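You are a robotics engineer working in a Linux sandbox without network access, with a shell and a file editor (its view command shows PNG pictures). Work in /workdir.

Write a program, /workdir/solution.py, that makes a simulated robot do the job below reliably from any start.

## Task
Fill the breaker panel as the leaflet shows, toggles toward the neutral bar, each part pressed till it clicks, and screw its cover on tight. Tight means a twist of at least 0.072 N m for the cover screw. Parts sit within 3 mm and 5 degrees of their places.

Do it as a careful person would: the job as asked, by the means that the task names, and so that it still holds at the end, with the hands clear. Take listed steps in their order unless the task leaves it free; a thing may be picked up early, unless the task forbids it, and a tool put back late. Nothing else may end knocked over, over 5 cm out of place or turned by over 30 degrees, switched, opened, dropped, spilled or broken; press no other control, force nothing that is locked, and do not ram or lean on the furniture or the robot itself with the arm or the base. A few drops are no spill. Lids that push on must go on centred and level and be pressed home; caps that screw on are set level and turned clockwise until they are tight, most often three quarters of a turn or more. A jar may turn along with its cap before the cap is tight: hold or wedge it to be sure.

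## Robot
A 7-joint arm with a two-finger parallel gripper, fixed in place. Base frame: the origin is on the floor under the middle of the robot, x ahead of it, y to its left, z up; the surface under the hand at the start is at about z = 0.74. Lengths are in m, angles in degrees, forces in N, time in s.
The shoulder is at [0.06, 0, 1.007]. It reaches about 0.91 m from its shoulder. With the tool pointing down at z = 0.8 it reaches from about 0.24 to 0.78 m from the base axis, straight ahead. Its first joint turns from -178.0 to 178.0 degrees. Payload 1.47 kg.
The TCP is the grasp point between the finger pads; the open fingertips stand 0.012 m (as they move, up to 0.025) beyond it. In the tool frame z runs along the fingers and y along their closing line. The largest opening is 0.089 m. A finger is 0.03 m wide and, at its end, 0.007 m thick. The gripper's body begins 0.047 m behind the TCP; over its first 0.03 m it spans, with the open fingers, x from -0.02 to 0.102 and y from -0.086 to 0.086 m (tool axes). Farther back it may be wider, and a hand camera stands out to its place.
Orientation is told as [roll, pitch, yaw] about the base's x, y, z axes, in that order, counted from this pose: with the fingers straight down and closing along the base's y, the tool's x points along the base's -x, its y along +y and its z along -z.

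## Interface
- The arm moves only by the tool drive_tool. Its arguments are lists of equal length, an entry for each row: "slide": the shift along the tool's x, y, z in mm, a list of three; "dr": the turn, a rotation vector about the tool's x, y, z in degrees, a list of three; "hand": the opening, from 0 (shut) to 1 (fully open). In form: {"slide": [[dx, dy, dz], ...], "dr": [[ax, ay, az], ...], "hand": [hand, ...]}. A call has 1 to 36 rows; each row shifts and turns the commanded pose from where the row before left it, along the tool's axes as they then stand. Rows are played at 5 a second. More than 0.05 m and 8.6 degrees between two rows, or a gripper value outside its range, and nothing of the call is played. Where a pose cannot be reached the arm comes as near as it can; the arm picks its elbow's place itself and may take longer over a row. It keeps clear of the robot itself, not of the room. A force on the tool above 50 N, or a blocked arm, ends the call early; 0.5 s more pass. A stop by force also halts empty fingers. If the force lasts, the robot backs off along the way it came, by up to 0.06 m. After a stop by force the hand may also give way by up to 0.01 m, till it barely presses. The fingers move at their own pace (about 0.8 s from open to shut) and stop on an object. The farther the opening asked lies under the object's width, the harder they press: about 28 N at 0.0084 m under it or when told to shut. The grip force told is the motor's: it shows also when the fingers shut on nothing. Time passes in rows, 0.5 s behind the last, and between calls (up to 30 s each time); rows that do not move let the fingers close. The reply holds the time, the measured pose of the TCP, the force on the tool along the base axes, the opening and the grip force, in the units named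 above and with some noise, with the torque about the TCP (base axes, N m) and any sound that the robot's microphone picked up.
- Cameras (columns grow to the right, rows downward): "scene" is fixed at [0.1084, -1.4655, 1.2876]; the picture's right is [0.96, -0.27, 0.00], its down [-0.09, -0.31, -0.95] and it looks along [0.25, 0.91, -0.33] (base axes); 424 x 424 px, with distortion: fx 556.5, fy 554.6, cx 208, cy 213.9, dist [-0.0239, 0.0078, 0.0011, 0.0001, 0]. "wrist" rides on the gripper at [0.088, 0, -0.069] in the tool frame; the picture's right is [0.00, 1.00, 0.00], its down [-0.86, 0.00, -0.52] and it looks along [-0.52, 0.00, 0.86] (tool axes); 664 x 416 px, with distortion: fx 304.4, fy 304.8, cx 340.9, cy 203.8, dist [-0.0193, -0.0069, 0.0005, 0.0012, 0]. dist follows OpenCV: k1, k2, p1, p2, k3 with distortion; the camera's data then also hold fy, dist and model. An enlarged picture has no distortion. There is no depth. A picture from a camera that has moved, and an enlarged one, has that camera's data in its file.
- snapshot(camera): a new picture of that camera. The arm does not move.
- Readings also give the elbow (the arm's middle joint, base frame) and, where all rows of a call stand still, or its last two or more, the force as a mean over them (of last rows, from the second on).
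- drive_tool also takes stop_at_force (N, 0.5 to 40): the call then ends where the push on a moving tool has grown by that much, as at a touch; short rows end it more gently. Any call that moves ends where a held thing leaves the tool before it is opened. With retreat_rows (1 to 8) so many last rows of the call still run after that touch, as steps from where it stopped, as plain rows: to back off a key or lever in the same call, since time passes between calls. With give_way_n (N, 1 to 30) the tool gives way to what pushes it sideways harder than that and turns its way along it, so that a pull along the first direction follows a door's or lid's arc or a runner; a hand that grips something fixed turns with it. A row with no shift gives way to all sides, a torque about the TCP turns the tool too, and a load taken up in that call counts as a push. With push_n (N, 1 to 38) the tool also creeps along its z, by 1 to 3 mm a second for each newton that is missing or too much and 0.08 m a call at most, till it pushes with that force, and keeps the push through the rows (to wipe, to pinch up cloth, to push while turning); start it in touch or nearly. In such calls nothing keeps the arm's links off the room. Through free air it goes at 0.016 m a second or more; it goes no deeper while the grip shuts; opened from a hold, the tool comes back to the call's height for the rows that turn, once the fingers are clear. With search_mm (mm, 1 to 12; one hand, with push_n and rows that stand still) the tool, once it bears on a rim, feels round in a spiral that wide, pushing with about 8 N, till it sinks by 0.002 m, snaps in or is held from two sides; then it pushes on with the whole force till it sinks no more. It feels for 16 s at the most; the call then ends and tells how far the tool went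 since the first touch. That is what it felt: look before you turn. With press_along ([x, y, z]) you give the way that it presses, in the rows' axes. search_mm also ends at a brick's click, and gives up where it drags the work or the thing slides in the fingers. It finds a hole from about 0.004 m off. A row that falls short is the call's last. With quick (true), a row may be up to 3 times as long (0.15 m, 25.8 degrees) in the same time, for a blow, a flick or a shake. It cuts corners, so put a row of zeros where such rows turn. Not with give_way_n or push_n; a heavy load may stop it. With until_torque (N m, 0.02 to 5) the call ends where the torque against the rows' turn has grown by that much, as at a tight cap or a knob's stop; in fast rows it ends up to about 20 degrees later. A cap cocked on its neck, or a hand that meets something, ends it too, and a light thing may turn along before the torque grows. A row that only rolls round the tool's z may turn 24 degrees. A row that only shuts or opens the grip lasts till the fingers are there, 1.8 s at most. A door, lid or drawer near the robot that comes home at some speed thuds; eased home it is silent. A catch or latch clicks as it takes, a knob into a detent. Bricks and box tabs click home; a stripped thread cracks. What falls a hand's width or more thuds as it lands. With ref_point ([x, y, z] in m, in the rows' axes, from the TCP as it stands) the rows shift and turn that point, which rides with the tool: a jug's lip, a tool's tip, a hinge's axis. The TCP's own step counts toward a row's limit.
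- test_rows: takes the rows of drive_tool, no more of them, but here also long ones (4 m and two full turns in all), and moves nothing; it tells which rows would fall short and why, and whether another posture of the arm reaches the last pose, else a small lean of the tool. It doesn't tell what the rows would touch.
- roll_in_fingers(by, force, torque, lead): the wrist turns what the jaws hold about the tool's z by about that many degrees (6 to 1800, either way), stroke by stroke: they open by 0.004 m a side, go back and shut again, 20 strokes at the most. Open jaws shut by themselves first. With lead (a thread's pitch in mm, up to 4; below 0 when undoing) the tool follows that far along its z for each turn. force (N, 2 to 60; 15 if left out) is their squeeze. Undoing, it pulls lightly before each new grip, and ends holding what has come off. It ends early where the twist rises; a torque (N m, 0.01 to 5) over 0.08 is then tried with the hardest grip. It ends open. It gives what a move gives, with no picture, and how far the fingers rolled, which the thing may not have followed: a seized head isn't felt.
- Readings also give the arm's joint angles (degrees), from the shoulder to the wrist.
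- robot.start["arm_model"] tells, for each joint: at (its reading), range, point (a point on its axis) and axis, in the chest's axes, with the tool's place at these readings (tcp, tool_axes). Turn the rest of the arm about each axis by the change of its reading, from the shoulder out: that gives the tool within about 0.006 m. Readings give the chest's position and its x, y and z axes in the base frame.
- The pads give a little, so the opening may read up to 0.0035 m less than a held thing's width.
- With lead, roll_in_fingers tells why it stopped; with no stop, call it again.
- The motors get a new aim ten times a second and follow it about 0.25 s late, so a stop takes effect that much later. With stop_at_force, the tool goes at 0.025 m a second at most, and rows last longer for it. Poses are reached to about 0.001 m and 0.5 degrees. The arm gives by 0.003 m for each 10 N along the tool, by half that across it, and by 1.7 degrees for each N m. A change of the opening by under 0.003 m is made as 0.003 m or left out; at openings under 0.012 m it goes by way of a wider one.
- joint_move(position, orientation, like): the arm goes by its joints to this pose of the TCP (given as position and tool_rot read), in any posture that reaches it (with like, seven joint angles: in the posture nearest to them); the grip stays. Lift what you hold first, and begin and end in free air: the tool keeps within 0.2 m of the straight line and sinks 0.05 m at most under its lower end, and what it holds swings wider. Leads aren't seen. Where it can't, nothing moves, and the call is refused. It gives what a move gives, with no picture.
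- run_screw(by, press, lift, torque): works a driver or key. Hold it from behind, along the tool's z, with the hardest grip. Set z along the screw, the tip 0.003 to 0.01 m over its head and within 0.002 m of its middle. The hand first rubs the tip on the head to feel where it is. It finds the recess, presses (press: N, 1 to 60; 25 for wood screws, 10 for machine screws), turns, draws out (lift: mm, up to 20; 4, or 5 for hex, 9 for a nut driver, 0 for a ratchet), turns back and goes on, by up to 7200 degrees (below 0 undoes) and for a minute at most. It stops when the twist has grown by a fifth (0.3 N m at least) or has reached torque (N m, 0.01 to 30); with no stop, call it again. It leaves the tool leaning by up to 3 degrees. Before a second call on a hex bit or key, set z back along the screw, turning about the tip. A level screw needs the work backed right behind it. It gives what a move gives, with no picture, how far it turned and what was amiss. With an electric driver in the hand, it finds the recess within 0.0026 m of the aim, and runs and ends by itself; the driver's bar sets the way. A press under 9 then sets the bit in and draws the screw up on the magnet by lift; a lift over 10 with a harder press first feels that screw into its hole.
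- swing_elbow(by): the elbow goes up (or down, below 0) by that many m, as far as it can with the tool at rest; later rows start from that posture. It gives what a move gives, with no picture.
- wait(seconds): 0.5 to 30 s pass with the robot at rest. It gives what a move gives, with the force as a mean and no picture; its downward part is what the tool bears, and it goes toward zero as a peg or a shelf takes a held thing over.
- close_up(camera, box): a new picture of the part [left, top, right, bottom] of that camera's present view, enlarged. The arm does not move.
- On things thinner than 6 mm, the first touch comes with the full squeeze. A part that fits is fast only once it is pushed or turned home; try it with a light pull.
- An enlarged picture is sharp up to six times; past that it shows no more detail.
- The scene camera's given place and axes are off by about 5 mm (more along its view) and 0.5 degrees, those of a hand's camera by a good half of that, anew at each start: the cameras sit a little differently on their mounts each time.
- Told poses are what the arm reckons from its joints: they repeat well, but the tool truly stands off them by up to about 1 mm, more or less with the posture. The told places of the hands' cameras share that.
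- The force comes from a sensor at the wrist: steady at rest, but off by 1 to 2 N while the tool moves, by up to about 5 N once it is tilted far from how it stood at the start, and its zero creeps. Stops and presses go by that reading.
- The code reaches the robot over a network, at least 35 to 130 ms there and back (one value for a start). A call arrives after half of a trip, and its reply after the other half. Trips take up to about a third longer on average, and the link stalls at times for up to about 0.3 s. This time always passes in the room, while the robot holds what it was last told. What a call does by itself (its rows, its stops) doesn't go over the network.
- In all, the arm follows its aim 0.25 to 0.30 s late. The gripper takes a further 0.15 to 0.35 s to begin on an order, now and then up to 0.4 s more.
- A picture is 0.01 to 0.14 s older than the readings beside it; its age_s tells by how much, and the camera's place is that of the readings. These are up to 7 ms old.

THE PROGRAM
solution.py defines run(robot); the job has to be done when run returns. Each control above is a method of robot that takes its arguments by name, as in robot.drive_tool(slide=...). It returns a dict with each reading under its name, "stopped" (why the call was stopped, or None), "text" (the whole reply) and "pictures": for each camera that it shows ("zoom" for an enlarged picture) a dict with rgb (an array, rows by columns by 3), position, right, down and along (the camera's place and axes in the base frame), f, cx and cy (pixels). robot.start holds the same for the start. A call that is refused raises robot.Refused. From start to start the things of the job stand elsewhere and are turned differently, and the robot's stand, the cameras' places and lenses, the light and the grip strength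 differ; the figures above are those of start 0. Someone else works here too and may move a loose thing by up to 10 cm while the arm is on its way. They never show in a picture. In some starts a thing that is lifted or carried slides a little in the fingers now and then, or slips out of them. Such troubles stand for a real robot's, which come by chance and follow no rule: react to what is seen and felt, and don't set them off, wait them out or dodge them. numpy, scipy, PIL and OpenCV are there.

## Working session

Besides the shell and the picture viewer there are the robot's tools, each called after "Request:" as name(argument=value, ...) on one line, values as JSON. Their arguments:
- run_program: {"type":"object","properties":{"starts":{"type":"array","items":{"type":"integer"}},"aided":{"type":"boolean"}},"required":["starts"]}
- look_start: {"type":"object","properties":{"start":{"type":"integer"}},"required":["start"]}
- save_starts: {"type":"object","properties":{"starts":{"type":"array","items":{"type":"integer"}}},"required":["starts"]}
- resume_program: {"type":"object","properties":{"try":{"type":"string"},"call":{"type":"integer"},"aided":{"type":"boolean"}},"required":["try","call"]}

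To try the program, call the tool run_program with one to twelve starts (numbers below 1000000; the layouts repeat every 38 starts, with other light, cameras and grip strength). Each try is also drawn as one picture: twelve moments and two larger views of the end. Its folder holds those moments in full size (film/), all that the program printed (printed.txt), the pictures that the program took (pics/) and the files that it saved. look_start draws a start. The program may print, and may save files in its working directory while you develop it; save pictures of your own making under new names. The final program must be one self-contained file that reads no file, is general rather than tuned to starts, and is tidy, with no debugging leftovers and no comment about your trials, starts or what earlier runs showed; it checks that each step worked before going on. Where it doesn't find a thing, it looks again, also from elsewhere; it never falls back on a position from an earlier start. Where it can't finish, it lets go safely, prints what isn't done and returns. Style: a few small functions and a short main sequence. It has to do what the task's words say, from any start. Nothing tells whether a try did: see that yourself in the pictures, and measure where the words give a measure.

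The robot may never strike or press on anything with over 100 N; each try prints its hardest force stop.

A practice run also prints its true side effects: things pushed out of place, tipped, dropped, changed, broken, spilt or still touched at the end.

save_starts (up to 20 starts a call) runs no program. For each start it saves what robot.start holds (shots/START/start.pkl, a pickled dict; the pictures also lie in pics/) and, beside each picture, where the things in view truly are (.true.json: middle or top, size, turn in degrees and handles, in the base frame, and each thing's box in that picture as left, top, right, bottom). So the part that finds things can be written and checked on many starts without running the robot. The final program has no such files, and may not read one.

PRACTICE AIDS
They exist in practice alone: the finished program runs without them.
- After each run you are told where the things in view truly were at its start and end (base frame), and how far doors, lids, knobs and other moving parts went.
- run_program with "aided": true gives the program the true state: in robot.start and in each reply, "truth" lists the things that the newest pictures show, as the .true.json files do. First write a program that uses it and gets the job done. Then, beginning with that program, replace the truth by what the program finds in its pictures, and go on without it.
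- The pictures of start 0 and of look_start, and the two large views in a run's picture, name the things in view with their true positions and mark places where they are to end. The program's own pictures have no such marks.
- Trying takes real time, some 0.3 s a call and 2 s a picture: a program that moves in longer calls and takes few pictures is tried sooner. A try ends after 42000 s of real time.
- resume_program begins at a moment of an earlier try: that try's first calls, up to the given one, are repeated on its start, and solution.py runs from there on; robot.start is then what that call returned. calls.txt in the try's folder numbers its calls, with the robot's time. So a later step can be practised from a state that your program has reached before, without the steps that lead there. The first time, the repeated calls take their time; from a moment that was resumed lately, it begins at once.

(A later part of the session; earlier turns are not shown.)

```bash
cd /workdir; sed -n 1,70p runs/049_start77/log.txt | dev/F 210; ls runs/049_start77 | head -20
```

```text
[0 0] STEP begin
  2 8.7 joint0  [593.0, -413.7, 1046.1] [0.1, 18.2, -152.1] F[0.1, 0.2, 0.2] w88.8 
  5 18.0 joint0  [459.0, 0.7, 1126.7] [0.0, 18.2, -179.6] F[-0.2, 0.2, -0.1] w88.8 
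  7 23.9 joint0  [468.9, 276.6, 1046.4] [-0.1, 18.0, -136.1] F[0.0, 0.4, 0.2] w88.8 
  9 29.5 drive2  [468.3, 278.1, 1046.3] [-0.1, 18.0, -136.1] F[-0.07, 0.28, 0.39] w88.8 
  10 31.8 joint0  [499.7, 332.2, 908.5] [-0.3, -9.8, -45.8] F[-0.3, 0.0, 0.0] w88.8 
  12 34.7 joint0  [387.6, 361.4, 917.1] [0.2, 18.2, -135.9] F[0.0, -0.2, 0.6] w88.8 
  14 36.6 joint0  [540.9, 202.9, 916.6] [0.0, 18.2, -135.7] F[0.1, 0.3, 0.4] w88.8 
  16 38.7 joint0  [424.6, 244.5, 882.4] [0.3, 40.2, -135.8] F[0.1, -0.2, 0.8] w88.8 
  18 42.4 joint0  [432.0, 402.1, 978.4] [-0.1, 30.3, 134.1] F[-0.2, 0.0, -0.3] w88.8 
  20 44.4 joint0  [514.8, 315.6, 908.8] [-0.1, -9.8, 134.2] F[-0.2, 0.2, 0.4] w88.8 
[21 44.4] calibrate 0.21 [505.4, 321.5, 739.4, 0.0, 0.0, 45.0]
  22 48.6 joint0  [520.7, 365.3, 1037.4] [-0.1, 38.2, -136.0] F[0.1, 0.3, 0.8] w88.8 
  24 51.2 drive2  [521.5, 365.1, 1037.0] [0.0, 38.1, -135.9] F[-0.16, 0.15, 0.78] w0.0 
  25 53.5 joint0  [130.6, 441.8, 1076.4] [-0.3, 18.1, -134.8] F[0.1, 0.0, 0.6] w0.0 
  27 55.6 joint0  [315.1, 625.9, 1076.1] [-0.3, 18.1, -134.9] F[-0.1, 0.3, 0.6] w0.0 
  29 57.4 joint0  [582.9, 356.4, 1075.3] [-0.4, 18.1, -134.9] F[-0.4, 0.4, 0.3] w0.0 
  31 59.4 joint0  [398.6, 172.5, 1075.5] [0.0, 18.3, -135.0] F[0.0, 0.2, 0.8] w0.0 
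  33 62.3 joint0  [667.8, -94.8, 1076.7] [0.1, 18.0, -134.9] F[0.3, 0.5, 0.6] w0.0 
  35 63.7 joint0  [785.2, 79.1, 1058.6] [8.0, 27.1, -131.8] F[0.4, 0.2, 0.6] w0.0 
[36 63.7] survey [('cover', 199, 489), ('blue', 860, 24), ('red', 672, 121), ('green', 554, 55), ('white', 758, -76), ('red', 741, 303), ('blue', 421, 141), ('red', 731, -130), ('bar', 398, 666), ('clutter', 76
[36 63.7] STEP clear_box
  37 80.7 drive2  [786.1, 76.7, 1058.3] [7.7, 27.7, -132.0] F[0.03, 0.22, 0.64] w88.8 
  38 82.5 joint0  [497.2, 329.2, 908.2] [0.0, -10.1, -44.7] F[0.1, 0.0, 0.3] w88.8 
  40 85.4 joint0  [385.0, 356.7, 915.6] [-0.1, 18.3, -135.1] F[0.2, 0.5, 0.1] w88.8 
  42 88.2 joint0  [540.7, 201.1, 915.6] [-0.2, 18.2, -135.0] F[-0.4, 0.1, 0.4] w88.8 
  44 91.1 joint0  [424.3, 240.9, 882.4] [-0.1, 40.0, -135.1] F[0.0, 0.4, 0.7] w88.8 
  46 94.7 joint0  [429.4, 398.1, 978.9] [-0.3, 30.1, 135.2] F[0.0, 0.2, 0.3] w88.8 
  48 96.7 joint0  [513.5, 313.4, 908.6] [0.1, -10.0, 135.2] F[-0.2, 0.5, 0.8] w88.8 
[49 96.7] screws_on []
[49 96.7] STEP fit_bar
  50 100.8 joint0  [328.1, 661.4, 903.2] [-12.4, 17.9, 151.4] F[0.2, 0.4, -0.1] w88.8 
[51 100.8] fit rolled_by_studs bar q 0.22 [-0.4, -0.1, 0.0, 0.0, 0.0, 0.3]
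[51 100.8] fit rolled_by_studs bar q 0.47 [-0.4, -0.1, 0.0, -0.0, -0.0, 0.2]
[51 100.8] fit rolled_by_studs bar q 0.78 [0.0, -0.0, 0.0, -0.0, 0.0, -0.0]
[51 100.8] fit rolled_by_studs bar q 0.49 [-0.4, -0.0, 0.0, -0.0, -0.0, 0.1]
[51 100.8] locate bar [399.6, 666.7, 746.0] up [1.0, 0.0, 0.0] 
[51 100.8] next_move bar [400.0, 667.0, 746.0] w 16 play 12.0 flaw 8.0 slant 30.0 -> 60.0 [490.0, 540.0, 790.0] cpu 3.03
  52 107.8 drive2  [328.9, 661.7, 903.9] [-12.8, 18.3, 151.2] F[0.51, 0.19, 0.41] w28.1 
  53 111.7 joint0  [398.9, 614.2, 837.1] [-0.1, 29.8, -92.6] F[-0.1, 0.7, 0.8] w28.1 
[54 111.7] fit take bar q 0.93 [-0.6, -0.3, 0.0, -0.0, -0.0, 0.0]
  55 117.2 drive15 {'saf': 5} [400.7, 651.6, 772.2] [0.0, 29.8, -92.6] F[-0.2, 0.2, 0.8] w28.1 
  56 118.9 drive2  [400.6, 651.5, 772.1] [0.0, 29.9, -92.6] F[-0.08, 0.1, 0.93] w15.9 
  58 128.3 drive36  [463.3, 535.4, 843.3] [0.2, -54.5, 44.5] F[0.2, 0.9, 0.7] w15.9 
  59 129.5 drive3  [467.1, 528.2, 844.8] [0.2, -60.2, 29.9] F[-0.1, 0.9, 0.4] w15.9 
[59 129.5] glide True cpu 0.73
[60 129.5] fit check_load bar q 0.88 [0.7, -0.4, 0.7, 0.0, -2.0, 0.0]
  61 133.2 drive6 {'saf': 5} [466.1, 528.9, 816.2] [0.0, -58.1, 30.2] F[0.3, 0.7, 0.0] w15.9 
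  62 136.7 drive13 {'saf': 2.5} [466.9, 528.7, 805.9] [0.0, -58.1, 30.1] F[0.0, 0.3, 1.2] w15.9 ['stopped in row 13
  63 138.2 drive2  [466.9, 528.7, 805.9] [0.0, -58.1, 30.1] F[0.03, 0.29, 1.03] w28.1 
  64 139.4 drive5  [443.9, 515.3, 821.9] [0.0, -58.1, 30.1] F[0.4, 0.6, 0.8] w28.1 ['out of reach, approached as far as the arm can: row 3 (row 3']
[64 139.4] next_move bar [490.0, 540.0, 790.0] w 12 play 12.0 flaw 8.0 slant 60.0 -> 30.0 [430.0, 540.0, 750.0] cpu 0.14
  65 140.8 drive2  [443.9, 515.3, 821.9] [-0.1, -58.1, 30.2] F[0.4, 0.56, 0.73] w24.0 
   refused joint_move it found no way there; nothing moved
   refused joint_move it found no way there; nothing moved
   refused joint_move it found no way there; nothing moved
   refused joint_move it found no way there; nothing moved
  67 145.4 drive16  [460.3, 527.1, 831.7] [11.1, -56.7, 52.3] F[-1.7, 3.6, 1.1] w24.0 ['stopped in row 10
[67 145.4] take TROUBLE the arm was stopped: stopped in row 10
  68 146.9 drive2  [461.0, 527.7, 831.1] [9.5, -57.3, 57.0] F[-0.66, 1.18, 1.42] w35.9 
  69 149.1 drive8  [437.5, 468.4, 870.6] [9.4, -57.3, 57.3] F[0.0, 0.8, 1.5] w35.9 
  70 150.7 drive2  [437.1, 467.9, 870.7] [9.4, -57.3, 57.2] F[-0.01, 0.63, 1.41] w0.0 
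  71 154.6 joint0  [95.9, 476.7, 1076.5] [-0.2, 18.3, -135.0] F[-0.3, 0.3, 0.3] w0.0 
  73 157.0 joint0  [318.6, 669.5, 1076.3] [0.2, 18.1, -114.7] F[-0.4, 0.0, 0.8] w0.0 
  75 159.5 joint0  [569.0, 413.6, 1075.7] [-0.1, 18.2, -134.9] F[0.0, 0.8, 0.6] w0.0 
  77 162.5 joint0  [365.1, 208.0, 1075.6] [0.2, 18.1, -134.8] F[0.0, 0.2, 0.6] w0.0 
  79 165.3 joint0  [631.6, -59.5, 1076.7] [0.0, 18.0, -135.1] F[0.0, 0.1, 0.0] w0.0 
  81 166.9 joint0  [771.1, 131.9, 1057.9] [7.1, 28.0, -132.2] F[-0.4, 0.2, 0.4] w0.0 
[82 166.9] survey [('cover', 199, 488), ('blue', 860, 23), ('red', 672, 122), ('green', 553, 55), ('white', 758, -76), ('red', 741, 303), ('blue', 421, 141), ('red', 731, -130), ('bar', 459, 591), ('clutter', 7
  83 184.1 joint0  [419.4, 545.9, 911.5] [-0.1, 18.3, -132.4] F[-0.2, 0.6, 0.4] w0.0 
calls.txt
film
film.png
log.txt
pics
printed.txt
solution.py
v0001.png
v0003.png
v0004.png
v0006.png
v0008.png
v0011.png
v0013.png
v0015.png
v0017.png
v0019.png
v0021.png
v0023.png
v0026.png
```

```bash
cd /workdir; cat src/e_bench.py src/f_handling.py
```

```text
# ---------------------------------------------------------------- looking

STAND = Thing("stand", Shape([cuboid((-200, 150), 130, (700, 750)), cuboid((-30, 150), 90, (750, 1060))]), np.eye(4))


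class Bench:
    """The arm, its camera, and all that is known to be on the table."""

    def __init__(self, robot):
        self.robot, self.arm, self.fix, self.rng = robot, Arm(robot), np.eye(4), np.random.default_rng(0)
        self.lens = robot.start["pictures"]["wrist"]
        self.mounts = [inv(self.arm.pose) @ told_pose(self.lens)]
        self.panel, self.before, self.table, self.fixed, self.loose = None, None, None, [STAND], []
        self.wanted, self.surveys, self.taken_at, self.setbacks = ["cover", *LEAFLET_ORDER, "bar"], 0, None, 0

    @property
    def mount(self):
        """The camera's told pose in the tool frame."""
        return np.mean(self.mounts, axis=0)

    def obstacles(self, but=None):
        return [thing for thing in self.fixed + self.loose if thing is not but]

    @contextlib.contextmanager
    def without(self, thing):
        loose, self.loose = self.loose, [other for other in self.loose if other is not thing]
        try:
            yield
        finally:
            self.loose = loose

    def hover(self, pose, away):
        """Goes to the place away from a pose, in a posture from which the arm gets to the pose."""
        kinematics = self.arm.kinematics
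        joints = kinematics.posture(pose)
        joints = None if joints is None else kinematics.follow(away(pose), joints)
        if joints is None:
            raise Trouble("the place is out of reach")
        self.arm.travel(joints, self.obstacles())

    def picture(self, target=None, half=None):
        """A picture of all that lies within half of the target, or of the whole view."""
        size = np.array(self.lens["rgb"].shape[1::-1])
        low, high = np.zeros(2), size
        if target is not None:
            seen = at(inv(self.arm.pose @ self.mount @ self.fix), target)
            middle = self.lens["f"] * seen[:2] / seen[2] + [self.lens["cx"], self.lens["cy"]]
            span = size * np.clip(self.lens["f"] * half / seen[2] / size[1], 0.08, 0.5)
            low = np.clip(middle - span, 0, size - 2 * span)
            high = low + 2 * span
        box = np.r_[low, high].round().astype(int).tolist()
        picture = self.robot.close_up(camera="wrist", box=box)["pictures"]["zoom"]
        self.mounts.append(inv(self.arm.pose) @ told_pose(picture))
        return View(picture, self.fix, hand_at(told_pose(picture) @ inv(self.mount), self.arm.width))

    def viewpoints(self, target, distance, bearing, lean):
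        """Tool poses that see the target in the free part of the picture, the best first.

        The camera sits on the side of the hand that bearing gives and looks down, leaning by lean toward the hand.
        """
        outward = turn(z=heading(target - self.arm.kinematics.points[0]))
        sight = self.mount @ turn(x=13) @ shift(z=distance)
        options = itertools.product((0, 12, -12, 24, 36, 48), (0, 20, -20, 45, -45, 90, -90, 180))
        for tilt, spin in sorted(options, key=lambda option: 2 * abs(option[0]) + abs(option[1])):
            axes = outward @ turn(y=-tilt) @ inv(outward) @ turn(z=bearing + spin) @ turn(y=lean)
            yield shift(*target) @ axes @ frame([0, 0, 0], [-1, 0, 0], -UP) @ inv(sight)

    def look(self, target, half, distance, bearing=None, lean=0, aside=(0, 0, 0), past=()):
        """Takes the camera over the target, or that far aside of it, for a picture of it past some things."""
        bearing, mount = heading(self.arm.pose[:3, 0]) if bearing is None else bearing, self.mount
        poses = [pose for k in (1, 1.2, 1.5) for pose in self.viewpoints(target + aside, k * distance, bearing, lean)]
        for pose in sorted(poses, key=lambda pose: hidden(target[None], (pose @ mount)[:3, 3], past)[0]):
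            joints = self.arm.kinematics.posture(pose)
            if joints is not None and joints[1] > -0.75 and self.arm.room(joints, self.obstacles()) > 25:
                self.arm.travel(joints, self.obstacles())
                return self.picture(target, half)
        raise Trouble("no place to look from")

    def look_twice(self, target, half, distance, lean=20):
        """Two pictures of the target from different sides."""
        outward = heading(target - self.arm.kinematics.points[0])
        side = np.copysign(50, np.cross(turn(z=outward)[:3, 0], self.arm.pose[:3, 0])[2])
        return [self.look(target, half, distance, outward + angle, lean) for angle in (side, -side)]

    def look_round(self, target, half, distance):
        """Three pictures of the target from all round, a little otherwise each time."""
        outward = heading(target - self.arm.kinematics.points[0]) + self.rng.uniform(-15, 15)
        return [self.look(target, half, distance, outward + angle, lean, past=[self.panel])
                for angle, lean in ((75, 22), (0, -15), (-75, 22))]


def panel_views(bench):
    """Pictures of the panel from all round, always from the same places."""
    pose = bench.panel.pose
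    bench.arm.grip(89)
    return [bench.look(at(pose, [0, 0, 20]), 125, distance, heading(pose[:3, 0]) + side, lean, aside * pose[:3, 1])
            for side, distance, lean, aside in ((90, 230, 28, 0), (0, 250, 0, 110), (0, 250, 0, -110),
                                                (0, 250, -22, 0), (-90, 330, -12, 0), (-90, 230, 28, 0))]


def find_panel(bench):
    """Finds the panel, and learns the camera's true place from several views of it."""
    pose = panel_in(bench.picture())
    for bearing in (0, -45, 45):
        if pose is None:
            pose = panel_in(bench.look(at(turn(z=bearing), [520, 0, TABLE]), 400, 480, bearing))
    if pose is not None:
        pose = panel_in(bench.look(pose[:3, 3], 200, 400, heading(pose[:3, 0])))
    if pose is None:
        raise Trouble("the panel is not in sight")
    panel = bench.panel = Thing("panel", PANEL, pose)
    behind = Thing("leaflet", Shape([cuboid((200, 500), 330, (0, 280))]), pose)
    bench.fixed = [STAND, panel, behind]
    bench.before = panel_views(bench)
    if calibrate(panel, bench.before) > 0.8:
        raise Trouble("the views of the panel do not agree")
    view = bench.look(at(pose, [200, 20, 30]), 190, 400, heading(pose[:3, 0]), -20)
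    bench.fixed[2] = leaflet_in(view, panel) or behind


def inspect(bench, old):
    """Looks closely at a loose thing; gives it as it lies now, or None."""
    others, reach = bench.obstacles(old), old.shape.radius + 60
    if old.shape is SCREW:
        views = (bench.look_round if old.stray or bench.setbacks else bench.look_twice)(old.middle, 45, 170)
        known = [other for other in others if other.kind not in ("screw", "clutter")]
        return screw_near(views, old, bench.panel, known)
    view = bench.look(old.middle, reach, 110 + 1.3 * reach)
    thing = spot([view], old.kind, others, bench.table, near=old.middle)
    if thing and old.shape is BAR:
        thing = rolled_by_studs(view, thing, others)
    if thing and not bench.setbacks and edge_quality([view], thing, others) > 0.6:
        return thing
    views = bench.look_round(old.middle, reach, 110 + 1.3 * reach)
    quality = fit(thing, views, ON_TABLE, others, (2, 1)) if thing else 0
    stray = quality < 0.75 and fallen(views, [None] * 3, old.kind, others, old.middle, reach / 2)
    if stray and edge_quality(views, stray, others) > quality + 0.1:
        return stray
    return thing if quality > 0.5 else None


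def find_strays(bench, views, kinds):
    """Looks for missing parts in and on the panel, and wherever the views show something like them."""
    close, middle = panel_views(bench), at(bench.panel.pose, PANEL.middle)
    if "cover" not in bench.wanted:
        bench.loose += screws_on(close, bench.before, bench.panel, LID, bench.fixed)
    for kind in kinds:
        thing = fallen(close, bench.before, kind, bench.obstacles(), middle, 100 + KINDS[kind].shape.radius)
        rough = not thing and spot(views, kind, bench.obstacles(), bench.table, least=0.7)
        bench.loose += filter(None, [inspect(bench, rough) if rough else thing])


def survey(bench):
    """Looks over the whole table, each time from other places, and notes what lies where."""
    pose, (far, aside) = bench.panel.pose, ((140, 0), (170, 50), (110, -50))[bench.surveys % 3]
    bench.surveys += 1
    bench.arm.grip(0)
    views = [bench.look(at(pose, [x, y + aside, 10]), 150, 420, heading(pose[:3, 0]))
             for x, y in ((-120, 350), (far, 350), (far, -30), (-120, -30), (-120, -410), (far, -410))]
    bench.table, bench.loose, missing = bench.table or table_in(views, bench.panel), [], []
    for kind in bench.wanted:
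        thing = spot(views, kind, bench.obstacles(), bench.table)
        (bench.loose if thing else missing).append(thing or kind)
    if missing or not bench.wanted:
        find_strays(bench, views, missing)
    bench.loose += clutter_in(views, bench.panel, bench.obstacles(), bench.table)
    bench.loose += screws_in(views, bench.panel, bench.obstacles(), bench.table)


# ---------------------------------------------------------------- taking and putting down

PLAY, HOVER, STEEPEST = 12.0, 75.0, 77.0
Grip = collections.namedtuple("Grip", "pose width flaw play", defaults=[PLAY])
SIGHT = unit([-88, 0, 85])


def pinches(middle, across, width, depths, sides=(0,), angles=range(0, 360, 15), rolls=(0, 180), flaw=0):
    """Tool poses in a thing's frame that close across it; the first depth and the first side are the best."""
    axes = frame(middle, across, -UP if across[2] == 0 else [1, 0, 0])
    return [Grip(axes @ turn(y=angle) @ turn(z=roll) @ shift(side, 0, depth - tip_reach(width)), width,
                 flaw + abs(depth - depths[0]) + abs(side - sides[0]) / 2)
            for depth, side, angle, roll in itertools.product(depths, sides, angles, rolls)]


# The grips by which the parts are fitted.
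FITTING = {BAR: pinches([0, 0, 0], [1, 0, 0], 12, [0], angles=[0]),
           **dict.fromkeys([BREAKER, BLANK], pinches([0, 0, 53], [1, 0, 0], 38, [7], [5], angles=[0], rolls=[180])),
           COVER: pinches([HANDLE, 0, 12], [1, 0, 0], 12, [3], angles=[0]),
           SCREW: pinches([0, 0, 0], [0, 1, 0], 9, [3], [12.5], angles=[-80], rolls=[180])}


def is_sound(shape, grip):
    """Whether both pads bear on the thing, and nothing else of the hand comes near it."""
    hand, tip = hand_shape(grip.width + 6), tip_reach(grip.width)
    for side in (1 - grip.width / 2, grip.width / 2 - 1):
        pad = [[x, side, tip - back] for x in range(-14, 15, 2) for back in range(1, 30, 2)]
        if 4 * np.sum(shape.distance(at(grip.pose, pad)) < 0) < 45:
            return False
    return min(shape.distance(at(grip.pose, hand.points)).min(),
               hand.distance(at(inv(grip.pose), shape.points)).min()) > 1.4


def scoops(bench, screw, margin):
    """Grips of a lying screw with the fingertips just off what it lies on; it turns to fit as they shut."""
    ends, reach = at(screw.pose, [[0, 0, 0], [0, 0, -15]]), tip_reach(9)
    tilts = [(pitch, 0) for pitch in range(-32, 33, 8)] + list(itertools.product((0, 16, -16), (12, -12)))
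    for spin, (pitch, lean) in itertools.product(square_spins(bench), tilts):
        axes = shift(*ends[0]) @ turn(z=spin) @ DOWN @ turn(y=pitch) @ turn(x=lean)
        spread, askew = at(inv(axes) @ screw.pose, SCREW.corners)[:, 1], abs(axes[:3, 1] @ screw.pose[:3, 2])
        opening = round(np.ptp(spread) + 5)
        for side, rise in itertools.product(np.arange(-13.5, 14, 1.5), (0, 2, 5)):
            pose = axes @ shift(side, (spread.max() + spread.min()) / 2, -reach)
            pose = pose @ shift(z=(screw.lowest + rise - hand_at(pose, opening).lowest) / pose[2, 2])
            x, _, z = at(inv(pose), ends).T
            head, tip = np.minimum(15 - np.abs(x), reach - z)
            hold = min(head, tip + 2 if askew > 0.75 else 4, 4)
            if hold >= 1.5:
                flaw = 6 * (4 - hold) + 8 * askew + abs(lean) / 3 + abs(side) / 10 + bench.rng.uniform(0, 3)
                yield Grip(inv(screw.pose) @ shift(z=margin + 0.1) @ pose, 9, flaw, opening - 9)


def square_spins(bench):
    """Headings all round, among them those that are square to the panel."""
    return heading(bench.panel.pose[:3, 0]) + np.arange(0, 360, 15)


@functools.lru_cache(maxsize=None)
def grips_for(shape):
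    """All the ways to hold a thing of that shape."""
    if shape is COVER:
        grips = (pinches([HANDLE, 0, 12], [1, 0, 0], 12, (6, 2, -2, -5), (0, 8, -8))
                 + pinches([HANDLE, 0, 12], [0, 1, 0], 48, (6, 2, -2, -5), (0, 6, -6), flaw=10))
    elif shape is BAR:
        shape = Shape(BAR.solids[:1])
        grips = [grip._replace(flaw=grip.flaw + 20 * (grip.pose[1, :3] @ SIGHT) ** 8)
                 for y in (0, 15, -15, 30, -30) for across, width in (([1, 0, 0], 12), ([0, 0, 1], 16))
                 for grip in pinches([0, y, 0], across, width, (3, -1, -5, -9), flaw=abs(y) / 5)]
    else:
        grips = (pinches([0, 0, 26], [1, 0, 0], 72, (7, 2, -2, -6), (0, 7, -7))
                 + pinches([0, 0, 53], [1, 0, 0], 38, (6, 1, -3, -7), (0, 5, -5, 10, -10), flaw=15)
                 + pinches([12, 0, 30], [0, 0, 1], 60, (7, 2, -2, -6), (0, 6, -6, 12, -12), flaw=20))
        for x, z in ((0, 50), (22, 25), (-22, 25), (0, 15)):
            grips += pinches([x, 0, z], [0, 1, 0], 24, (8, 0), flaw=25)
    grips = [grip for grip in grips if is_sound(shape, grip)]
    return grips + [grip._replace(flaw=grip.flaw + 30, play=6) for grip in grips]


def slant(pose):
    """How far the tool is tilted from straight down."""
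    return np.degrees(np.arccos(np.clip(-pose[2, 2], -1, 1)))


def backed_off(pose):
    return pose @ shift(z=-HOVER)


def lifted(pose):
    return shift(z=HOVER) @ pose


def has_access(bench, place, grip, obstacles, margin):
    """Whether the hand can work by a grip on a thing at a place, with the ways to it from behind and above free."""
    pose, kinematics = place @ grip.pose, bench.arm.kinematics
    shut = hand_at(pose, grip.width)
    if shut.lowest < TABLE + 1.4 or clearance(shut, obstacles, margin, table=False) < margin:
        return False
    ways = between(backed_off(pose), pose, 19)[::-1] + between(pose, lifted(pose), 25)
    if any(clearance(hand_at(stop, grip.width + grip.play), obstacles, margin, table=False) < margin for stop in ways):
        return False
    joints = kinematics.posture(pose)
    return (joints is not None and clearance(kinematics.wrist(joints), obstacles) > 15
            and all(kinematics.follow(stop, joints) is not None
                    for stop in (backed_off(pose), lifted(pose), shift(z=-8) @ pose)))


def usable(bench, thing, grips, rest, margin):
    """The grips, the best first, by which a thing can be taken as it lies and be put down as rest lies."""
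    slants = np.array([[slant(lying.pose @ grip.pose) for lying in (thing, rest)] for grip in grips])
    whims = bench.rng.uniform(0, 6 * max(0, bench.setbacks - 1), len(grips))
    for n in np.argsort([grip.flaw for grip in grips] + (slants ** 2).sum(1) / 200 + whims):
        if (slants[n].max() < STEEPEST and hand_at(rest.pose @ grips[n].pose, grips[n].width).lowest > TABLE + 1.4
                and has_access(bench, thing.pose, grips[n], bench.obstacles(thing), margin)):
            yield grips[n]


def free_places(bench, thing):
    """Open places on the table: roomy, near, away from the table's edge and not beyond the panel, if may be."""
    places = Chart(shift(z=TABLE + 2), (150, 700), (-600, 600), 20).points.reshape(-1, 3)
    room = np.min([other.shape.distance(at(inv(other.pose), places)) for other in bench.obstacles(thing)], 0)
    edge = inset(bench.table, places)
    reach = np.linalg.norm((places - bench.arm.kinematics.points[0])[:, :2], axis=1)
    back = inv(bench.panel.pose)
    beyond = PANEL.screen(at(back, places), at(back, [*thing.middle[:2], TABLE + 2])) > 0
    cost = (np.abs(reach - 450) / 6 + np.linalg.norm(places - thing.middle, axis=1) / 15
            - np.minimum(room, 90) - np.minimum(edge, 150) / 2 + 40 * beyond)
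    cost[np.minimum(room, edge) < thing.shape.radius + 5] = np.inf
    for _ in range(8):
        if np.isfinite(cost.min()):
            place = places[cost.argmin()]
            cost[np.linalg.norm(places - place, axis=1) < 60] = np.inf
            yield place - 2 * UP


def stagings(bench, thing, grip, rest):
    """Where a thing held by a grip can be put down turned by rest."""
    for place in free_places(bench, thing):
        outward = unit((place - bench.arm.kinematics.points[0]) * [1, 1, 0])
        staged = [resting(thing.kind, turn(z=angle) @ rest, place) for angle in range(0, 360, 30)]
        for goal in sorted(staged, key=lambda goal: -outward @ (goal.pose @ grip.pose)[:3, :3] @ [1, 0, 3]):
            if has_access(bench, goal.pose, grip._replace(play=PLAY), bench.obstacles(thing), 10):
                yield goal


def next_rests(thing):
    """How a thing is to be put down next on its way to standing upright."""
    if thing.shape is BAR and abs(thing.pose[2, 1]) < 0.5 and thing.pose[2, 2] < 0.5:
        return ON_SIDE
    return UPRIGHT


def ways_on(bench, thing, margin):
    """Grips that bring a thing nearer to its place, each with the rest that follows (None for the place)."""
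    if thing.stray and thing.shape is not COVER:
        return
    if thing.pose[2, 2] > 0.5 or thing.shape is SCREW:
        yield from ((grip, None) for grip in usable(bench, thing, FITTING[thing.shape], thing, margin))
        return
    yield from ways_over(bench, thing, next_rests(thing), margin)


def is_on_head(thing):
    return thing.shape is SCREW and thing.pose[2, 2] < -0.8


def settled(thing):
    """A thing as it will lie once it is let go."""
    if thing.shape is not SCREW:
        return thing
    return resting("screw", turn(z=heading(thing.pose[:3, 2])) @ LYING, [*thing.middle[:2], TABLE])


def ways_over(bench, thing, rests, margin):
    """The best few grips that take a thing over into each of the rests."""
    grips = list(scoops(bench, thing, margin)) if thing.shape is SCREW else grips_for(thing.shape)
    for rest in rests:
        after = resting(thing.kind, rest, TABLE * UP)
        for grip in itertools.islice(usable(bench, thing, grips, after, margin), 6):
            yield grip, rest


def ways_out(thing, obstacles):
    """The best level shifts of a thing with their merits: not blocked, and ending with much room round it."""
    probes = np.vstack([ring(thing.shape.radius + more, z) for more, z in ((3, 1), (9, 1), (12, 8), (22, 8), (32, 8))])
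    middle = thing.middle

    def merit(way):
        block = min(clearance(thing.moved(shift(*way * k / 8 + 2 * UP)), obstacles, 0) for k in range(1, 9))
        return np.sum(~hidden(middle + way + probes, middle + way, obstacles)) + 8 * block - np.linalg.norm(way) / 10

    ways = np.vstack([ring(length, 0) for length in (10, 18, 30, 50, 80)])
    ways = ways[~hidden(middle + ways, middle, obstacles)]
    return sorted(zip(map(merit, ways), ways), key=lambda pair: -pair[0])[:20]


def sweeps(bench, thing):
    """Ways to move a thing with a fingertip behind it or on its top: merit, grip, shift and number of strokes."""
    centre = np.zeros(3) if thing.shape is SCREW else thing.shape.middle
    top = at(thing.pose, centre) + 200 * thing.shape.screen(centre[None], centre + 200 * thing.pose[2, :3])[0] * UP
    corners, height = at(thing.pose, thing.shape.corners) - thing.middle, 13 if is_on_head(thing) else 1.6
    ways = ways_out(thing, bench.obstacles(thing))
    for (merit, way), spin, finger in itertools.product(ways, square_spins(bench), (0, 1, -1)):
        axes, ahead, width = turn(z=spin) @ DOWN, unit(way), 50 * abs(finger)
        tool = axes @ shift(0, finger * (width / 2 + 3.5), -tip_reach(width))
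        half, along = np.array([15, 3.5 if finger else 7]), np.abs(ahead @ axes[:3, :2]) + 1e-6
        behind = [*thing.middle[:2], thing.lowest + height] + ahead * ((corners @ ahead).min() - half @ along)
        for side, gap_left in itertools.product((0, 4, -4), (2, 0, -2)):
            pose = shift(*behind + side * cross(UP, ahead) - gap_left * ahead) @ tool
            yield merit + 8 + half[::-1] @ along - abs(side) + 2 * gap_left, Grip(pose, width, 0, 0), way, 1
        for back in range(-12, 13, 3):
            pose = shift(*top - back * np.sign(ahead @ axes[:3, 0]) * axes[:3, 0]) @ tool
            yield merit + min((half + [back, 0]) / along) / 2 - 5, Grip(pose, width, 0, 0), way, 3


def rake(arm, pose, legs):
    """Lowers the fingertip toward a pose before each leg of a level way, and lifts it after the last."""
    if not arm.move(shift(z=10) @ pose, 5, stop_at_force=4):
        for leg in legs:
            arm.move(shift(z=pose[2, 3] - 4 - arm.aim[2, 3]) @ arm.aim, 1, stop_at_force=3)
            arm.move(shift(*leg) @ arm.aim, 3, stop_at_force=15)
    arm.move(shift(z=12) @ arm.aim)


def sweep(bench, thing):
    """Moves a thing that can't be gripped toward the open."""
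    arm, others = bench.arm, bench.obstacles(thing)
    for _, grip, way, strokes in sorted(sweeps(bench, thing), key=lambda option: bench.rng.uniform(0, 5) - option[0]):
        if all(has_access(bench, shift(*way * share), grip, others, 1.0) for share in (0, 1, 0.7, 0.4, 0.2)):
            arm.grip(grip.width)
            bench.hover(grip.pose, lifted)
            for _ in range(strokes):
                rake(arm, grip.pose, [way - UP] if strokes > 1 else [5 * unit(way), way - 5 * unit(way)])
            arm.move(lifted(arm.aim), 10)
            return


def next_move(bench, thing):
    """The grip to take a thing by, and where to put it down if it can't go to its place yet."""
    aside, margins = sorted(KINDS[thing.kind].rests, key=lambda rest: -rest[2, :3] @ thing.pose[2, :3]), (5, 1.2)
    if thing.shape is SCREW:
        aside, margins = [shift(*-thing.pose[:3, 3]) @ thing.pose], (2.4, 1.4) * (thing.stray or not is_on_head(thing))
    for grip, rest in itertools.chain(ways_on(bench, thing, 5), ways_on(bench, thing, 1.5),
                                      *[ways_over(bench, thing, aside, margin) for margin in margins]):
        if rest is None:
            return grip, None
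        for goal in itertools.islice(stagings(bench, thing, grip, rest), 24):
            with bench.without(thing):
                if any(ways_on(bench, settled(goal), 5)):
                    return grip, goal
    sweep(bench, thing)
    raise Trouble(f"the {thing.kind} part could not be gripped where it lay")


def locate(bench, known, kind):
    """The handiest of the known parts of a kind, as it lies now."""
    if kind == "screw":
        known.sort(key=lambda thing: thing.stray)
    else:
        known = sorted(known, key=lambda t: np.linalg.norm(t.middle[:2]) - 1000 * t.pose[2, 2] - 3000 * t.stray)[:1]
    for old in known:
        thing = old if old.stray and kind != "screw" else inspect(bench, old)
        bench.loose.remove(old)
        if thing:
            bench.loose.append(thing)
            return thing
    raise Trouble(f"no {kind} part is in sight")


def take(bench, thing, grip):
    """Checks a thing's place from just behind the grip, and grips it."""
    arm, others = bench.arm, bench.obstacles(thing)
    arm.grip(grip.width + grip.play)
    bench.hover(thing.pose @ grip.pose, backed_off)
    view = bench.picture(thing.middle, thing.shape.radius + 10)
    slack = 1.5 if thing.shape is SCREW else 4
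    if not thing.stray and refit(thing, [view], (slack, slack, 0, 0, 0, 3), others) < 0.45:
        raise Trouble(f"the {thing.kind} part is not where it was")
    pose = thing.pose @ grip.pose
    if arm.move(shift(z=2 * (thing.shape is SCREW)) @ pose, 5, stop_at_force=5):
        raise Trouble(f"something is in the way to the {thing.kind} part")
    if thing.shape is SCREW:
        arm.move(shift(z=-5) @ pose, 1, stop_at_force=2)
    arm.grip(0)
    scooped = thing.shape is SCREW and grip.flaw > 0
    if not (3.5 < arm.width < 19 if scooped else abs(arm.width - grip.width) < (5.5 if thing.stray else 3)):
        raise Trouble(f"the fingers missed the {thing.kind} part")
    bench.loose.remove(thing)
    arm.load, bench.taken_at = Thing(thing.kind, thing.shape, inv(grip.pose)), pose


def carry(bench, goal):
    """Takes the load over its goal."""
    arm = bench.arm
    pose = goal @ inv(arm.load.pose)
    if not arm.glide([pose, backed_off(pose)], bench.obstacles()):
        arm.move(lifted(arm.aim), 15)
        bench.hover(pose, lifted)


def check_load(bench):
    """Sees how the load sits in the fingers; gives that view."""
    arm = bench.arm
    view = bench.picture(at(arm.pose, arm.load.middle), arm.load.shape.radius + 25)
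    held = arm.load.moved(view.hand.pose)
    slack = (0, 0.3, 2.1, 0, 2, 0) if held.shape is SCREW else (4, 1, 4, 0, 6, 0)
    if refit(held, [view], slack, axes=view.hand.pose) < 0.55:
        raise Trouble(f"the {held.kind} part has shifted in the fingers")
    arm.load = held.moved(inv(view.hand.pose))
    return view


def release(bench, things, play=PLAY):
    """Opens the fingers, notes the load among the things, and backs off."""
    arm = bench.arm
    things.append(arm.load.moved(arm.pose))
    arm.load = None
    arm.grip(arm.width + play)
    arm.move(backed_off(arm.aim), 15)
    return things[-1]


def put(bench, goal):
    """Sets the load down on the table."""
    arm = bench.arm
    carry(bench, goal.pose)
    if goal.shape is not SCREW:
        check_load(bench)
    pose = goal.pose @ inv(arm.load.pose)
    if arm.move(shift(z=18 if goal.shape is SCREW else 10) @ pose, 5, stop_at_force=5):
        raise Trouble(f"something is in the way of the {goal.kind} part")
    arm.move(shift(z=-3) @ pose, 1, stop_at_force=2.5)
    thing = release(bench, bench.loose)
    thing.pose = goal.pose
    return thing


def fetch(bench, kind):
    """Gets a part into the hand as it is to be fitted, by way of the table as often as that takes."""
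    thing = locate(bench, [thing for thing in bench.loose if thing.kind == kind], kind)
    for _ in range(5):
        grip, goal = next_move(bench, thing)
        take(bench, thing, grip)
        if goal is None:
            return
        unsure, thing = thing.stray or thing.shape is SCREW, put(bench, goal)
        if unsure:
            thing = locate(bench, [thing], kind)
    raise Trouble(f"the {kind} part does not come upright")


def recover(bench):
    """Puts a load back where it was taken, and gets the hand clear."""
    arm = bench.arm
    if arm.load:
        arm.move(lifted(arm.aim), 10)
        bench.hover(bench.taken_at, lifted)
        arm.move(shift(z=-3) @ bench.taken_at, 3, stop_at_force=3)
        release(bench, bench.loose)
    elif arm.pose[2, 3] < TABLE + 110:
        arm.grip(min(89, arm.width + PLAY))
        arm.move(backed_off(arm.aim), 10)
```

```bash
cd /workdir; sed -n 42,62p runs/049_start77/log.txt | cut -c1-600
```

```text
  55 117.2 drive15 {'stop_at_force': 5} [400.7, 651.6, 772.2] [0.0, 29.8, -92.6] F[-0.2, 0.2, 0.8] M[-0.1, -0.01, 0.0] w28.1 J[49, 53, 15, 84, 10, 19, -40] 
  56 118.9 drive2  [400.6, 651.5, 772.1] [0.0, 29.9, -92.6] F[-0.08, 0.1, 0.93] M[-0.11, 0.0, 0.0] w15.9 J[49, 53, 15, 84, 10, 19, -40] 
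  58 128.3 drive36  [463.3, 535.4, 843.3] [0.2, -54.5, 44.5] F[0.2, 0.9, 0.7] M[-0.22, 0.15, -0.05] w15.9 J[89, 42, -36, 98, 163, 6, 45] 
  59 129.5 drive3  [467.1, 528.2, 844.8] [0.2, -60.2, 29.9] F[-0.1, 0.9, 0.4] M[-0.15, 0.11, -0.1] w15.9 J[107, 60, -58, 94, 176, -1, 62] 
[59 129.5] glide True cpu 0.73
[60 129.5] fit check_load bar q 0.88 [0.7, -0.4, 0.7, 0.0, -2.0, 0.0]
  61 133.2 drive6 {'stop_at_force': 5} [466.1, 528.9, 816.2] [0.0, -58.1, 30.2] F[0.3, 0.7, 0.0] M[-0.1, 0.1, -0.02] w15.9 J[107, 64, -56, 93, 165, 0, 76] 
  62 136.7 drive13 {'stop_at_force': 2.5} [466.9, 528.7, 805.9] [0.0, -58.1, 30.1] F[0.0, 0.3, 1.2] M[-0.09, 0.09, -0.02] w15.9 J[108, 67, -57, 94, 158, 1, 87] ['stopped in row 13: the force on the tool changed by as much ']
  63 138.2 drive2  [466.9, 528.7, 805.9] [0.0, -58.1, 30.1] F[0.03, 0.29, 1.03] M[-0.1, 0.12, -0.03] w28.1 J[108, 67, -57, 94, 158, 1, 87] 
  64 139.4 drive5  [443.9, 515.3, 821.9] [0.0, -58.1, 30.1] F[0.4, 0.6, 0.8] M[-0.12, 0.13, -0.04] w28.1 J[115, 65, -60, 100, 156, 2, 89] ['out of reach, approached as far as the arm can: row 3 (row 3']
[64 139.4] next_move bar [490.0, 540.0, 790.0] w 12 play 12.0 flaw 8.0 slant 60.0 -> 30.0 [430.0, 540.0, 750.0] cpu 0.14
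  65 140.8 drive2  [443.9, 515.3, 821.9] [-0.1, -58.1, 30.2] F[0.4, 0.56, 0.73] M[-0.13, 0.12, -0.06] w24.0 J[115, 65, -60, 100, 156, 2, 89] 
   refused joint_move it found no way there; nothing moved
   refused joint_move it found no way there; nothing moved
   refused joint_move it found no way there; nothing moved
   refused joint_move it found no way there; nothing moved
  67 145.4 drive16  [460.3, 527.1, 831.7] [11.1, -56.7, 52.3] F[-1.7, 3.6, 1.1] M[-0.28, -0.04, -0.25] w24.0 J[106, 54, -62, 114, 140, 44, 77] ['stopped in row 10: the force on the tool passed its limit at 50 N (the readings are from after the stop); the commanded pose is now the measured one']
[67 145.4] take TROUBLE the arm was stopped: stopped in row 10: the force on the tool passed its limit at 50 N (the readings are from after the stop); the commanded pose is now the measured one
  68 146.9 drive2  [461.0, 527.7, 831.1] [9.5, -57.3, 57.0] F[-0.66, 1.18, 1.42] M[-0.23, 0.11, -0.13] w35.9 J[105, 54, -62, 114, 138, 48, 75] 
  69 149.1 drive8  [437.5, 468.4, 870.6] [9.4, -57.3, 57.3] F[0.0, 0.8, 1.5] M[-0.25, 0.08, -0.02] w35.9 J[114, 43, -71, 128, 133, 49, 71] 
  70 150.7 drive2  [437.1, 467.9, 870.7] [9.4, -57.3, 57.2] F[-0.01, 0.63, 1.41] M[-0.24, 0.08, -0.03] w0.0 J[114, 43, -71, 128, 133, 49, 71] 
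```

```bash
cd /workdir; cat src/g_job.py
```

```text
# ---------------------------------------------------------------- the job

ATTEMPTS, TIGHT = 14, 0.072


def line_up(bench, place, marks=PANEL):
    """The tool's pose that puts the load at a place in the panel, as one picture of it and the marks shows."""
    arm, seen = bench.arm, Thing("panel", marks, bench.panel.pose)
    view = check_load(bench)
    others = [thing for thing in bench.fixed if marks is PANEL or thing.shape is COVER] + [arm.load.moved(arm.pose)]
    if fit(seen, [view], (0.5, 0.5, 0, 0, 0, 0.1), others, spans=(1.5, 0.8)) > 0.5:
        bench.panel.pose = seen.pose
    return bench.panel.pose @ place @ inv(arm.load.pose)


def press(arm, seat):
    """Presses down toward a seat step by step, yielding sideways; tells whether it clicked."""
    arm.drive([shift(z=10) @ seat] * 2 + [shift(z=6) @ seat])
    for _ in range(14):
        stopped = arm.move(shift(*0.3 * arm.force[:2] * (arm.force[2] > 3), -4) @ arm.aim)
        if "snap" in arm.text:
            arm.move(arm.pose)
            return True
        if stopped or (arm.force[2] > 10 and arm.pose[2, 3] > seat[2, 3] + 3.5):
            break
    return False


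def press_home(bench, place, aside=0):
    """Lowers the load, that far aside at first, and presses it into its place till it clicks."""
    arm, kind = bench.arm, bench.arm.load.kind
    beside = shift(0, aside, 14) @ place
    carry(bench, bench.panel.pose @ beside)
    if arm.move(line_up(bench, beside), 5, stop_at_force=5):
        raise Trouble(f"something is in the way of the {kind} part")
    for x, y in ((0, 0), (0.9, -0.5), (-0.9, -0.5), (0, -1.3), (0, 0.9), (1.5, 0), (-1.5, 0), (0, 0)):
        seat = line_up(bench, shift(x, y) @ place)
        if press(arm, seat):
            bench.wanted.remove(kind)
            release(bench, bench.fixed).pose = bench.panel.pose @ place
            return
        arm.move(shift(z=14) @ seat, 10)
    raise Trouble(f"the {kind} part did not click")


def clear_box(bench):
    """Takes any screw that lies in the box out onto the table."""
    for _ in range(4):
        bench.before = panel_views(bench)
        specks = screws_on(bench.before, [None] * 6, bench.panel, FLOOR + 0.5, [bench.panel])
        screw = next(filter(None, (inspect(bench, speck) for speck in specks)), None)
        if screw is None:
            if specks and bench.setbacks < ATTEMPTS - 4:
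                raise Trouble("something glints in the box")
            return
        bench.loose.append(screw)
        grip, goal = next_move(bench, screw)
        take(bench, screw, grip)
        put(bench, goal)
    raise Trouble("the box does not get empty")


def fit_bar(bench):
    fetch(bench, "bar")
    press_home(bench, shift(TROUGH, 0, 28))


def fit_breaker(bench, kind, y):
    fetch(bench, kind)
    press_home(bench, shift(0, y, SOCKET), aside=-3)


def fit_cover(bench):
    """Lowers the cover over the breakers till it lies on the rim."""
    arm, place = bench.arm, shift(z=RIM)
    fetch(bench, "cover")
    carry(bench, bench.panel.pose @ place)
    arm.move(shift(z=22) @ line_up(bench, place, ROW), 4, stop_at_force=5)
    for _ in range(5):
        seat = line_up(bench, place, ROW)
        arm.drive([shift(z=20) @ seat] * 2)
        arm.move(shift(z=-5) @ seat, 1.5, stop_at_force=8)
        if arm.pose[2, 3] < seat[2, 3] + 5:
            bench.wanted.remove("cover")
            release(bench, bench.fixed, play=6).pose = bench.panel.pose @ place
            return
        arm.move(shift(z=22) @ seat, 4)
    raise Trouble("the cover does not go over the breakers")


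def sink(arm, seat):
    """Feels round for a hole with the load's tip; tells whether it went in."""
    rings = [ring(radius, 0, n=n) for radius, n in ((0, 1), (0.9, 6), (1.7, 12))]
    for offset in np.vstack(rings):
        arm.drive([shift(*offset + 11 * UP) @ seat] * 2)
        arm.move(shift(*offset - 2 * UP) @ seat, 1, stop_at_force=2.5)
        if seat[2, 3] + 1.5 < arm.pose[2, 3] < seat[2, 3] + 5:
            arm.move(shift(z=-3) @ arm.pose, 1, stop_at_force=4)
        if arm.pose[2, 3] < seat[2, 3] + 3.5:
            return True
        arm.move(shift(*offset + 11 * UP) @ seat)
    return False


def has_screw(bench, y):
    """Whether a screw stands in the hole at y."""
    screw = Thing("screw", SCREW, bench.panel.pose @ shift(0, y, LID + 5.5))
    quality = refit(screw, bench.look_twice(screw.pose[:3, 3], 25, 150, 30), (1, 1, 2.5, 0, 0, 0), bench.fixed)
    x, off, z = at(inv(bench.panel.pose), screw.pose[:3, 3]) - [0, y, LID + 2]
    return quality > 0.8 and np.hypot(x, off) < 2.5 and z < 9


def set_screw(bench, y):
    """Stands a screw in the hole at y."""
    arm = bench.arm
    if not bench.setbacks:
        bench.before = panel_views(bench)
    fetch(bench, "screw")
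    places = [shift(0, y, LID + 7) @ turn(z=angle - np.sign(y) * 90) for angle in (0, 20, -20, 40, -40)]
    place = next((place for place in places if has_access(
        bench, bench.panel.pose @ place, FITTING[SCREW][0], bench.obstacles(), 1)), places[0])
    carry(bench, bench.panel.pose @ place)
    arm.move(shift(z=15) @ line_up(bench, place, ROW), 5, stop_at_force=4)
    if not sink(arm, line_up(bench, place, ROW)):
        raise Trouble("the screw does not go into its hole")
    release(bench, [], play=6)
    if not has_screw(bench, y):
        raise Trouble("the screw does not stand in its hole")


def stroke(arm, centre, aside, swing, pace, **stop):
    """Turns a head clockwise by pace a row, held aside of the pads' middle; tells whether it soon stood the torque."""
    def arc(first, last, step=8):
        angles = np.linspace(first, last, 2 + int(abs(last - first) / step))
        return [spun(centre, angle) @ shift(aside) for angle in angles]

    arm.drive(arc(0, swing))
    arm.grip(0)
    if abs(arm.width - 9) > 2:
        raise Trouble("the fingers missed the screw's head")
    first, stopped = arm.pose, arm.drive(arc(swing, -swing, pace), **stop)
    turned = gap(first, arm.pose)[1]
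    held = "torque grew" in (stopped or "") and abs(arm.width - 9) < 2 and turned < 33
    arm.grip(15)
    arm.drive(arc(swing - turned, 0))
    return held


def straddle(bench, y):
    """Sets the fingertips on the cover round the screw at y; gives the pose that centres them, and x's outward sign."""
    arm, hole = bench.arm, bench.panel.pose @ shift(0, y, LID + tip_reach(9))
    side = np.sign(hole[:2, 1] @ hole[:2, 3])
    centre, outward = hole @ turn(z=90 * side) @ turn(x=180), side * np.sign(y)
    beside = centre @ shift(11 * outward)
    arm.grip(15)
    bench.hover(beside, backed_off)
    if arm.move(shift(z=4) @ beside, 4, stop_at_force=4):
        raise Trouble("something is in the way to the screw")
    arm.move(shift(z=-4) @ beside, 1, stop_at_force=2)
    centre[2, 3] = arm.pose[2, 3]
    return centre, outward


def head_height(arm, centre, outward):
    """Feels with one fingertip how far the top of a straddled head stands over the cover."""
    over = centre @ shift(5 * outward, 11)
    arm.move(shift(z=14) @ arm.aim)
    arm.drive([shift(z=14) @ over] * 2)
    arm.move(shift(z=-2) @ over, 1, stop_at_force=2)
    return arm.pose[2, 3] - centre[2, 3]


def tighten(bench, y):
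    """Runs the screw at y down in long strokes that pass beside the breakers, and tightens it in short, slow ones."""
    arm = bench.arm
    if not has_screw(bench, y):
        set_screw(bench, y)
    centre, outward = straddle(bench, y)
    for _ in range(45):
        if (all(stroke(arm, centre, 11 * outward, 49, 8, until_torque=TIGHT) for _ in range(2))
                and any(stroke(arm, centre, 3 * outward, 15, 2, until_torque=TIGHT) for _ in range(6))):
            break
    else:
        raise Trouble("the screw does not get tight")
    # The wrist springs back at a stop, so the last strokes have none: they turn on till the fingers slip.
    for _ in range(10):
        stroke(arm, centre, 3 * outward, 15, 1)
    height = head_height(arm, centre, outward)
    arm.move(backed_off(arm.aim), 10)
    if not 2.5 < height < 5.3:
        raise Trouble("the screw's head does not lie on the cover")


def begin(bench):
    find_panel(bench)
    survey(bench)


def persist(bench, step, *arguments):
    """Does a step; after each trouble it gets the hand clear, looks at the table anew and tries again."""
    for attempt in range(ATTEMPTS):
        bench.setbacks = attempt
        try:
            if attempt and bench.table:
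                recover(bench)
                survey(bench)
            step(bench, *arguments)
            return True
        except (Trouble, bench.robot.Refused) as trouble:
            print(f"Trouble: {trouble}.")
    return False


def withdraw(bench):
    """Sets down what is held and takes the hand up."""
    for _ in range(2):
        with contextlib.suppress(Trouble, bench.robot.Refused):
            recover(bench)
            bench.arm.move(bench.arm.raised(bench.arm.aim, 150), 10, stop_at_force=10)
            return


STEPS = [("looking round", begin), ("clearing the box", clear_box), ("the neutral bar", fit_bar),
         *[(f"part {n + 1} of the row", fit_breaker, LEAFLET_ORDER[n], y) for n, y in enumerate(SLOTS)],
         ("the cover", fit_cover),
         ("setting the left screw", set_screw, POST), ("setting the right screw", set_screw, -POST),
         ("tightening the left screw", tighten, POST), ("tightening the right screw", tighten, -POST)]


def run(robot):
    bench, left = Bench(robot), list(STEPS)
    while left and persist(bench, *left[0][1:]):
        left.pop(0)
    withdraw(bench)
    print("Not done: " + "; ".join(step[0] for step in left) if left else "The panel is filled and closed.")
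```

```bash
cd /workdir; for s in 78 83; do echo == $s; cat runs/049_start$s/printed.txt; n=$(grep -n "missed the screw's head" runs/049_start$s/log.txt | head -1 | cut -d: -f1); sed -n $((n-14)),$((n+3))p runs/049_start$s/log.txt | dev/F 190; grep head_height runs/049_start$s/log.txt; done
```

```text
== 78
Trouble: the fingers missed the screw's head.
The panel is filled and closed.
[675 1435.0] head_height 3.9
[867 1868.2] head_height 3.8
== 83
Trouble: the green part has slipped out.
Trouble: the blue part has slipped out.
Trouble: the fingers missed the screw's head.
The panel is filled and closed.
[812 1648.4] head_height 4.1
[1009 2091.5] head_height 4.1sed: invalid option -- '1'
Usage: sed [OPTION]... {script-only-if-no-other-script} [input-file]...

  -n, --quiet, --silent
                 suppress automatic printing of pattern space
      --debug
                 annotate program execution
  -e script, --expression=script
                 add the script to the commands to be executed
  -f script-file, --file=script-file
                 add the contents of script-file to the commands to be executed
  --follow-symlinks
                 follow symlinks when processing in place
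  -i[SUFFIX], --in-place[=SUFFIX]
                 edit files in place (makes backup if SUFFIX supplied)
  -l N, --line-length=N
                 specify the desired line-wrap length for the 'l' command
  --posix
                 disable all GNU extensions.
  -E, -r, --regexp-extended
                 use extended regular expressions in the script
                 (for portability use POSIX -E).
  -s, --separate
                 consider files as separate rather than as a single,
                 continuous long stream.
      --sandbox
                 operate in sandbox mode (disable e/r/w commands).
  -u, --unbuffered
                 load minimal amounts of data from the input files and flush
                 the output buffers more often
  -z, --null-data
                 separate lines by NUL characters
      --help     display this help and exit
      --version  output version information and exit

If no -e, --expression, -f, or --file option is given, then the first
non-option argument is taken as the sed script to interpret.  All
remaining arguments are names of input files; if no input files are
specified, then the standard input is read.

GNU sed home page: <https://www.gnu.org/software/sed/>.
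General help using GNU software: <https://www.gnu.org/gethelp/>.
sed: invalid option -- '1'
Usage: sed [OPTION]... {script-only-if-no-other-script} [input-file]...

  -n, --quiet, --silent
                 suppress automatic printing of pattern space
      --debug
                 annotate program execution
  -e script, --expression=script
                 add the script to the commands to be executed
  -f script-file, --file=script-file
                 add the contents of script-file to the commands to be executed
  --follow-symlinks
                 follow symlinks when processing in place
  -i[SUFFIX], --in-place[=SUFFIX]
                 edit files in place (makes backup if SUFFIX supplied)
  -l N, --line-length=N
                 specify the desired line-wrap length for the 'l' command
  --posix
                 disable all GNU extensions.
  -E, -r, --regexp-extended
                 use extended regular expressions in the script
                 (for portability use POSIX -E).
  -s, --separate
                 consider files as separate rather than as a single,
                 continuous long stream.
      --sandbox
                 operate in sandbox mode (disable e/r/w commands).
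  -u, --unbuffered
                 load minimal amounts of data from the input files and flush
                 the output buffers more often
  -z, --null-data
                 separate lines by NUL characters
      --help     display this help and exit
      --version  output version information and exit

If no -e, --expression, -f, or --file option is given, then the first
non-option argument is taken as the sed script to interpret.  All
remaining arguments are names of input files; if no input files are
specified, then the standard input is read.

GNU sed home page: <https://www.gnu.org/software/sed/>.
General help using GNU software: <https://www.gnu.org/gethelp/>.
```

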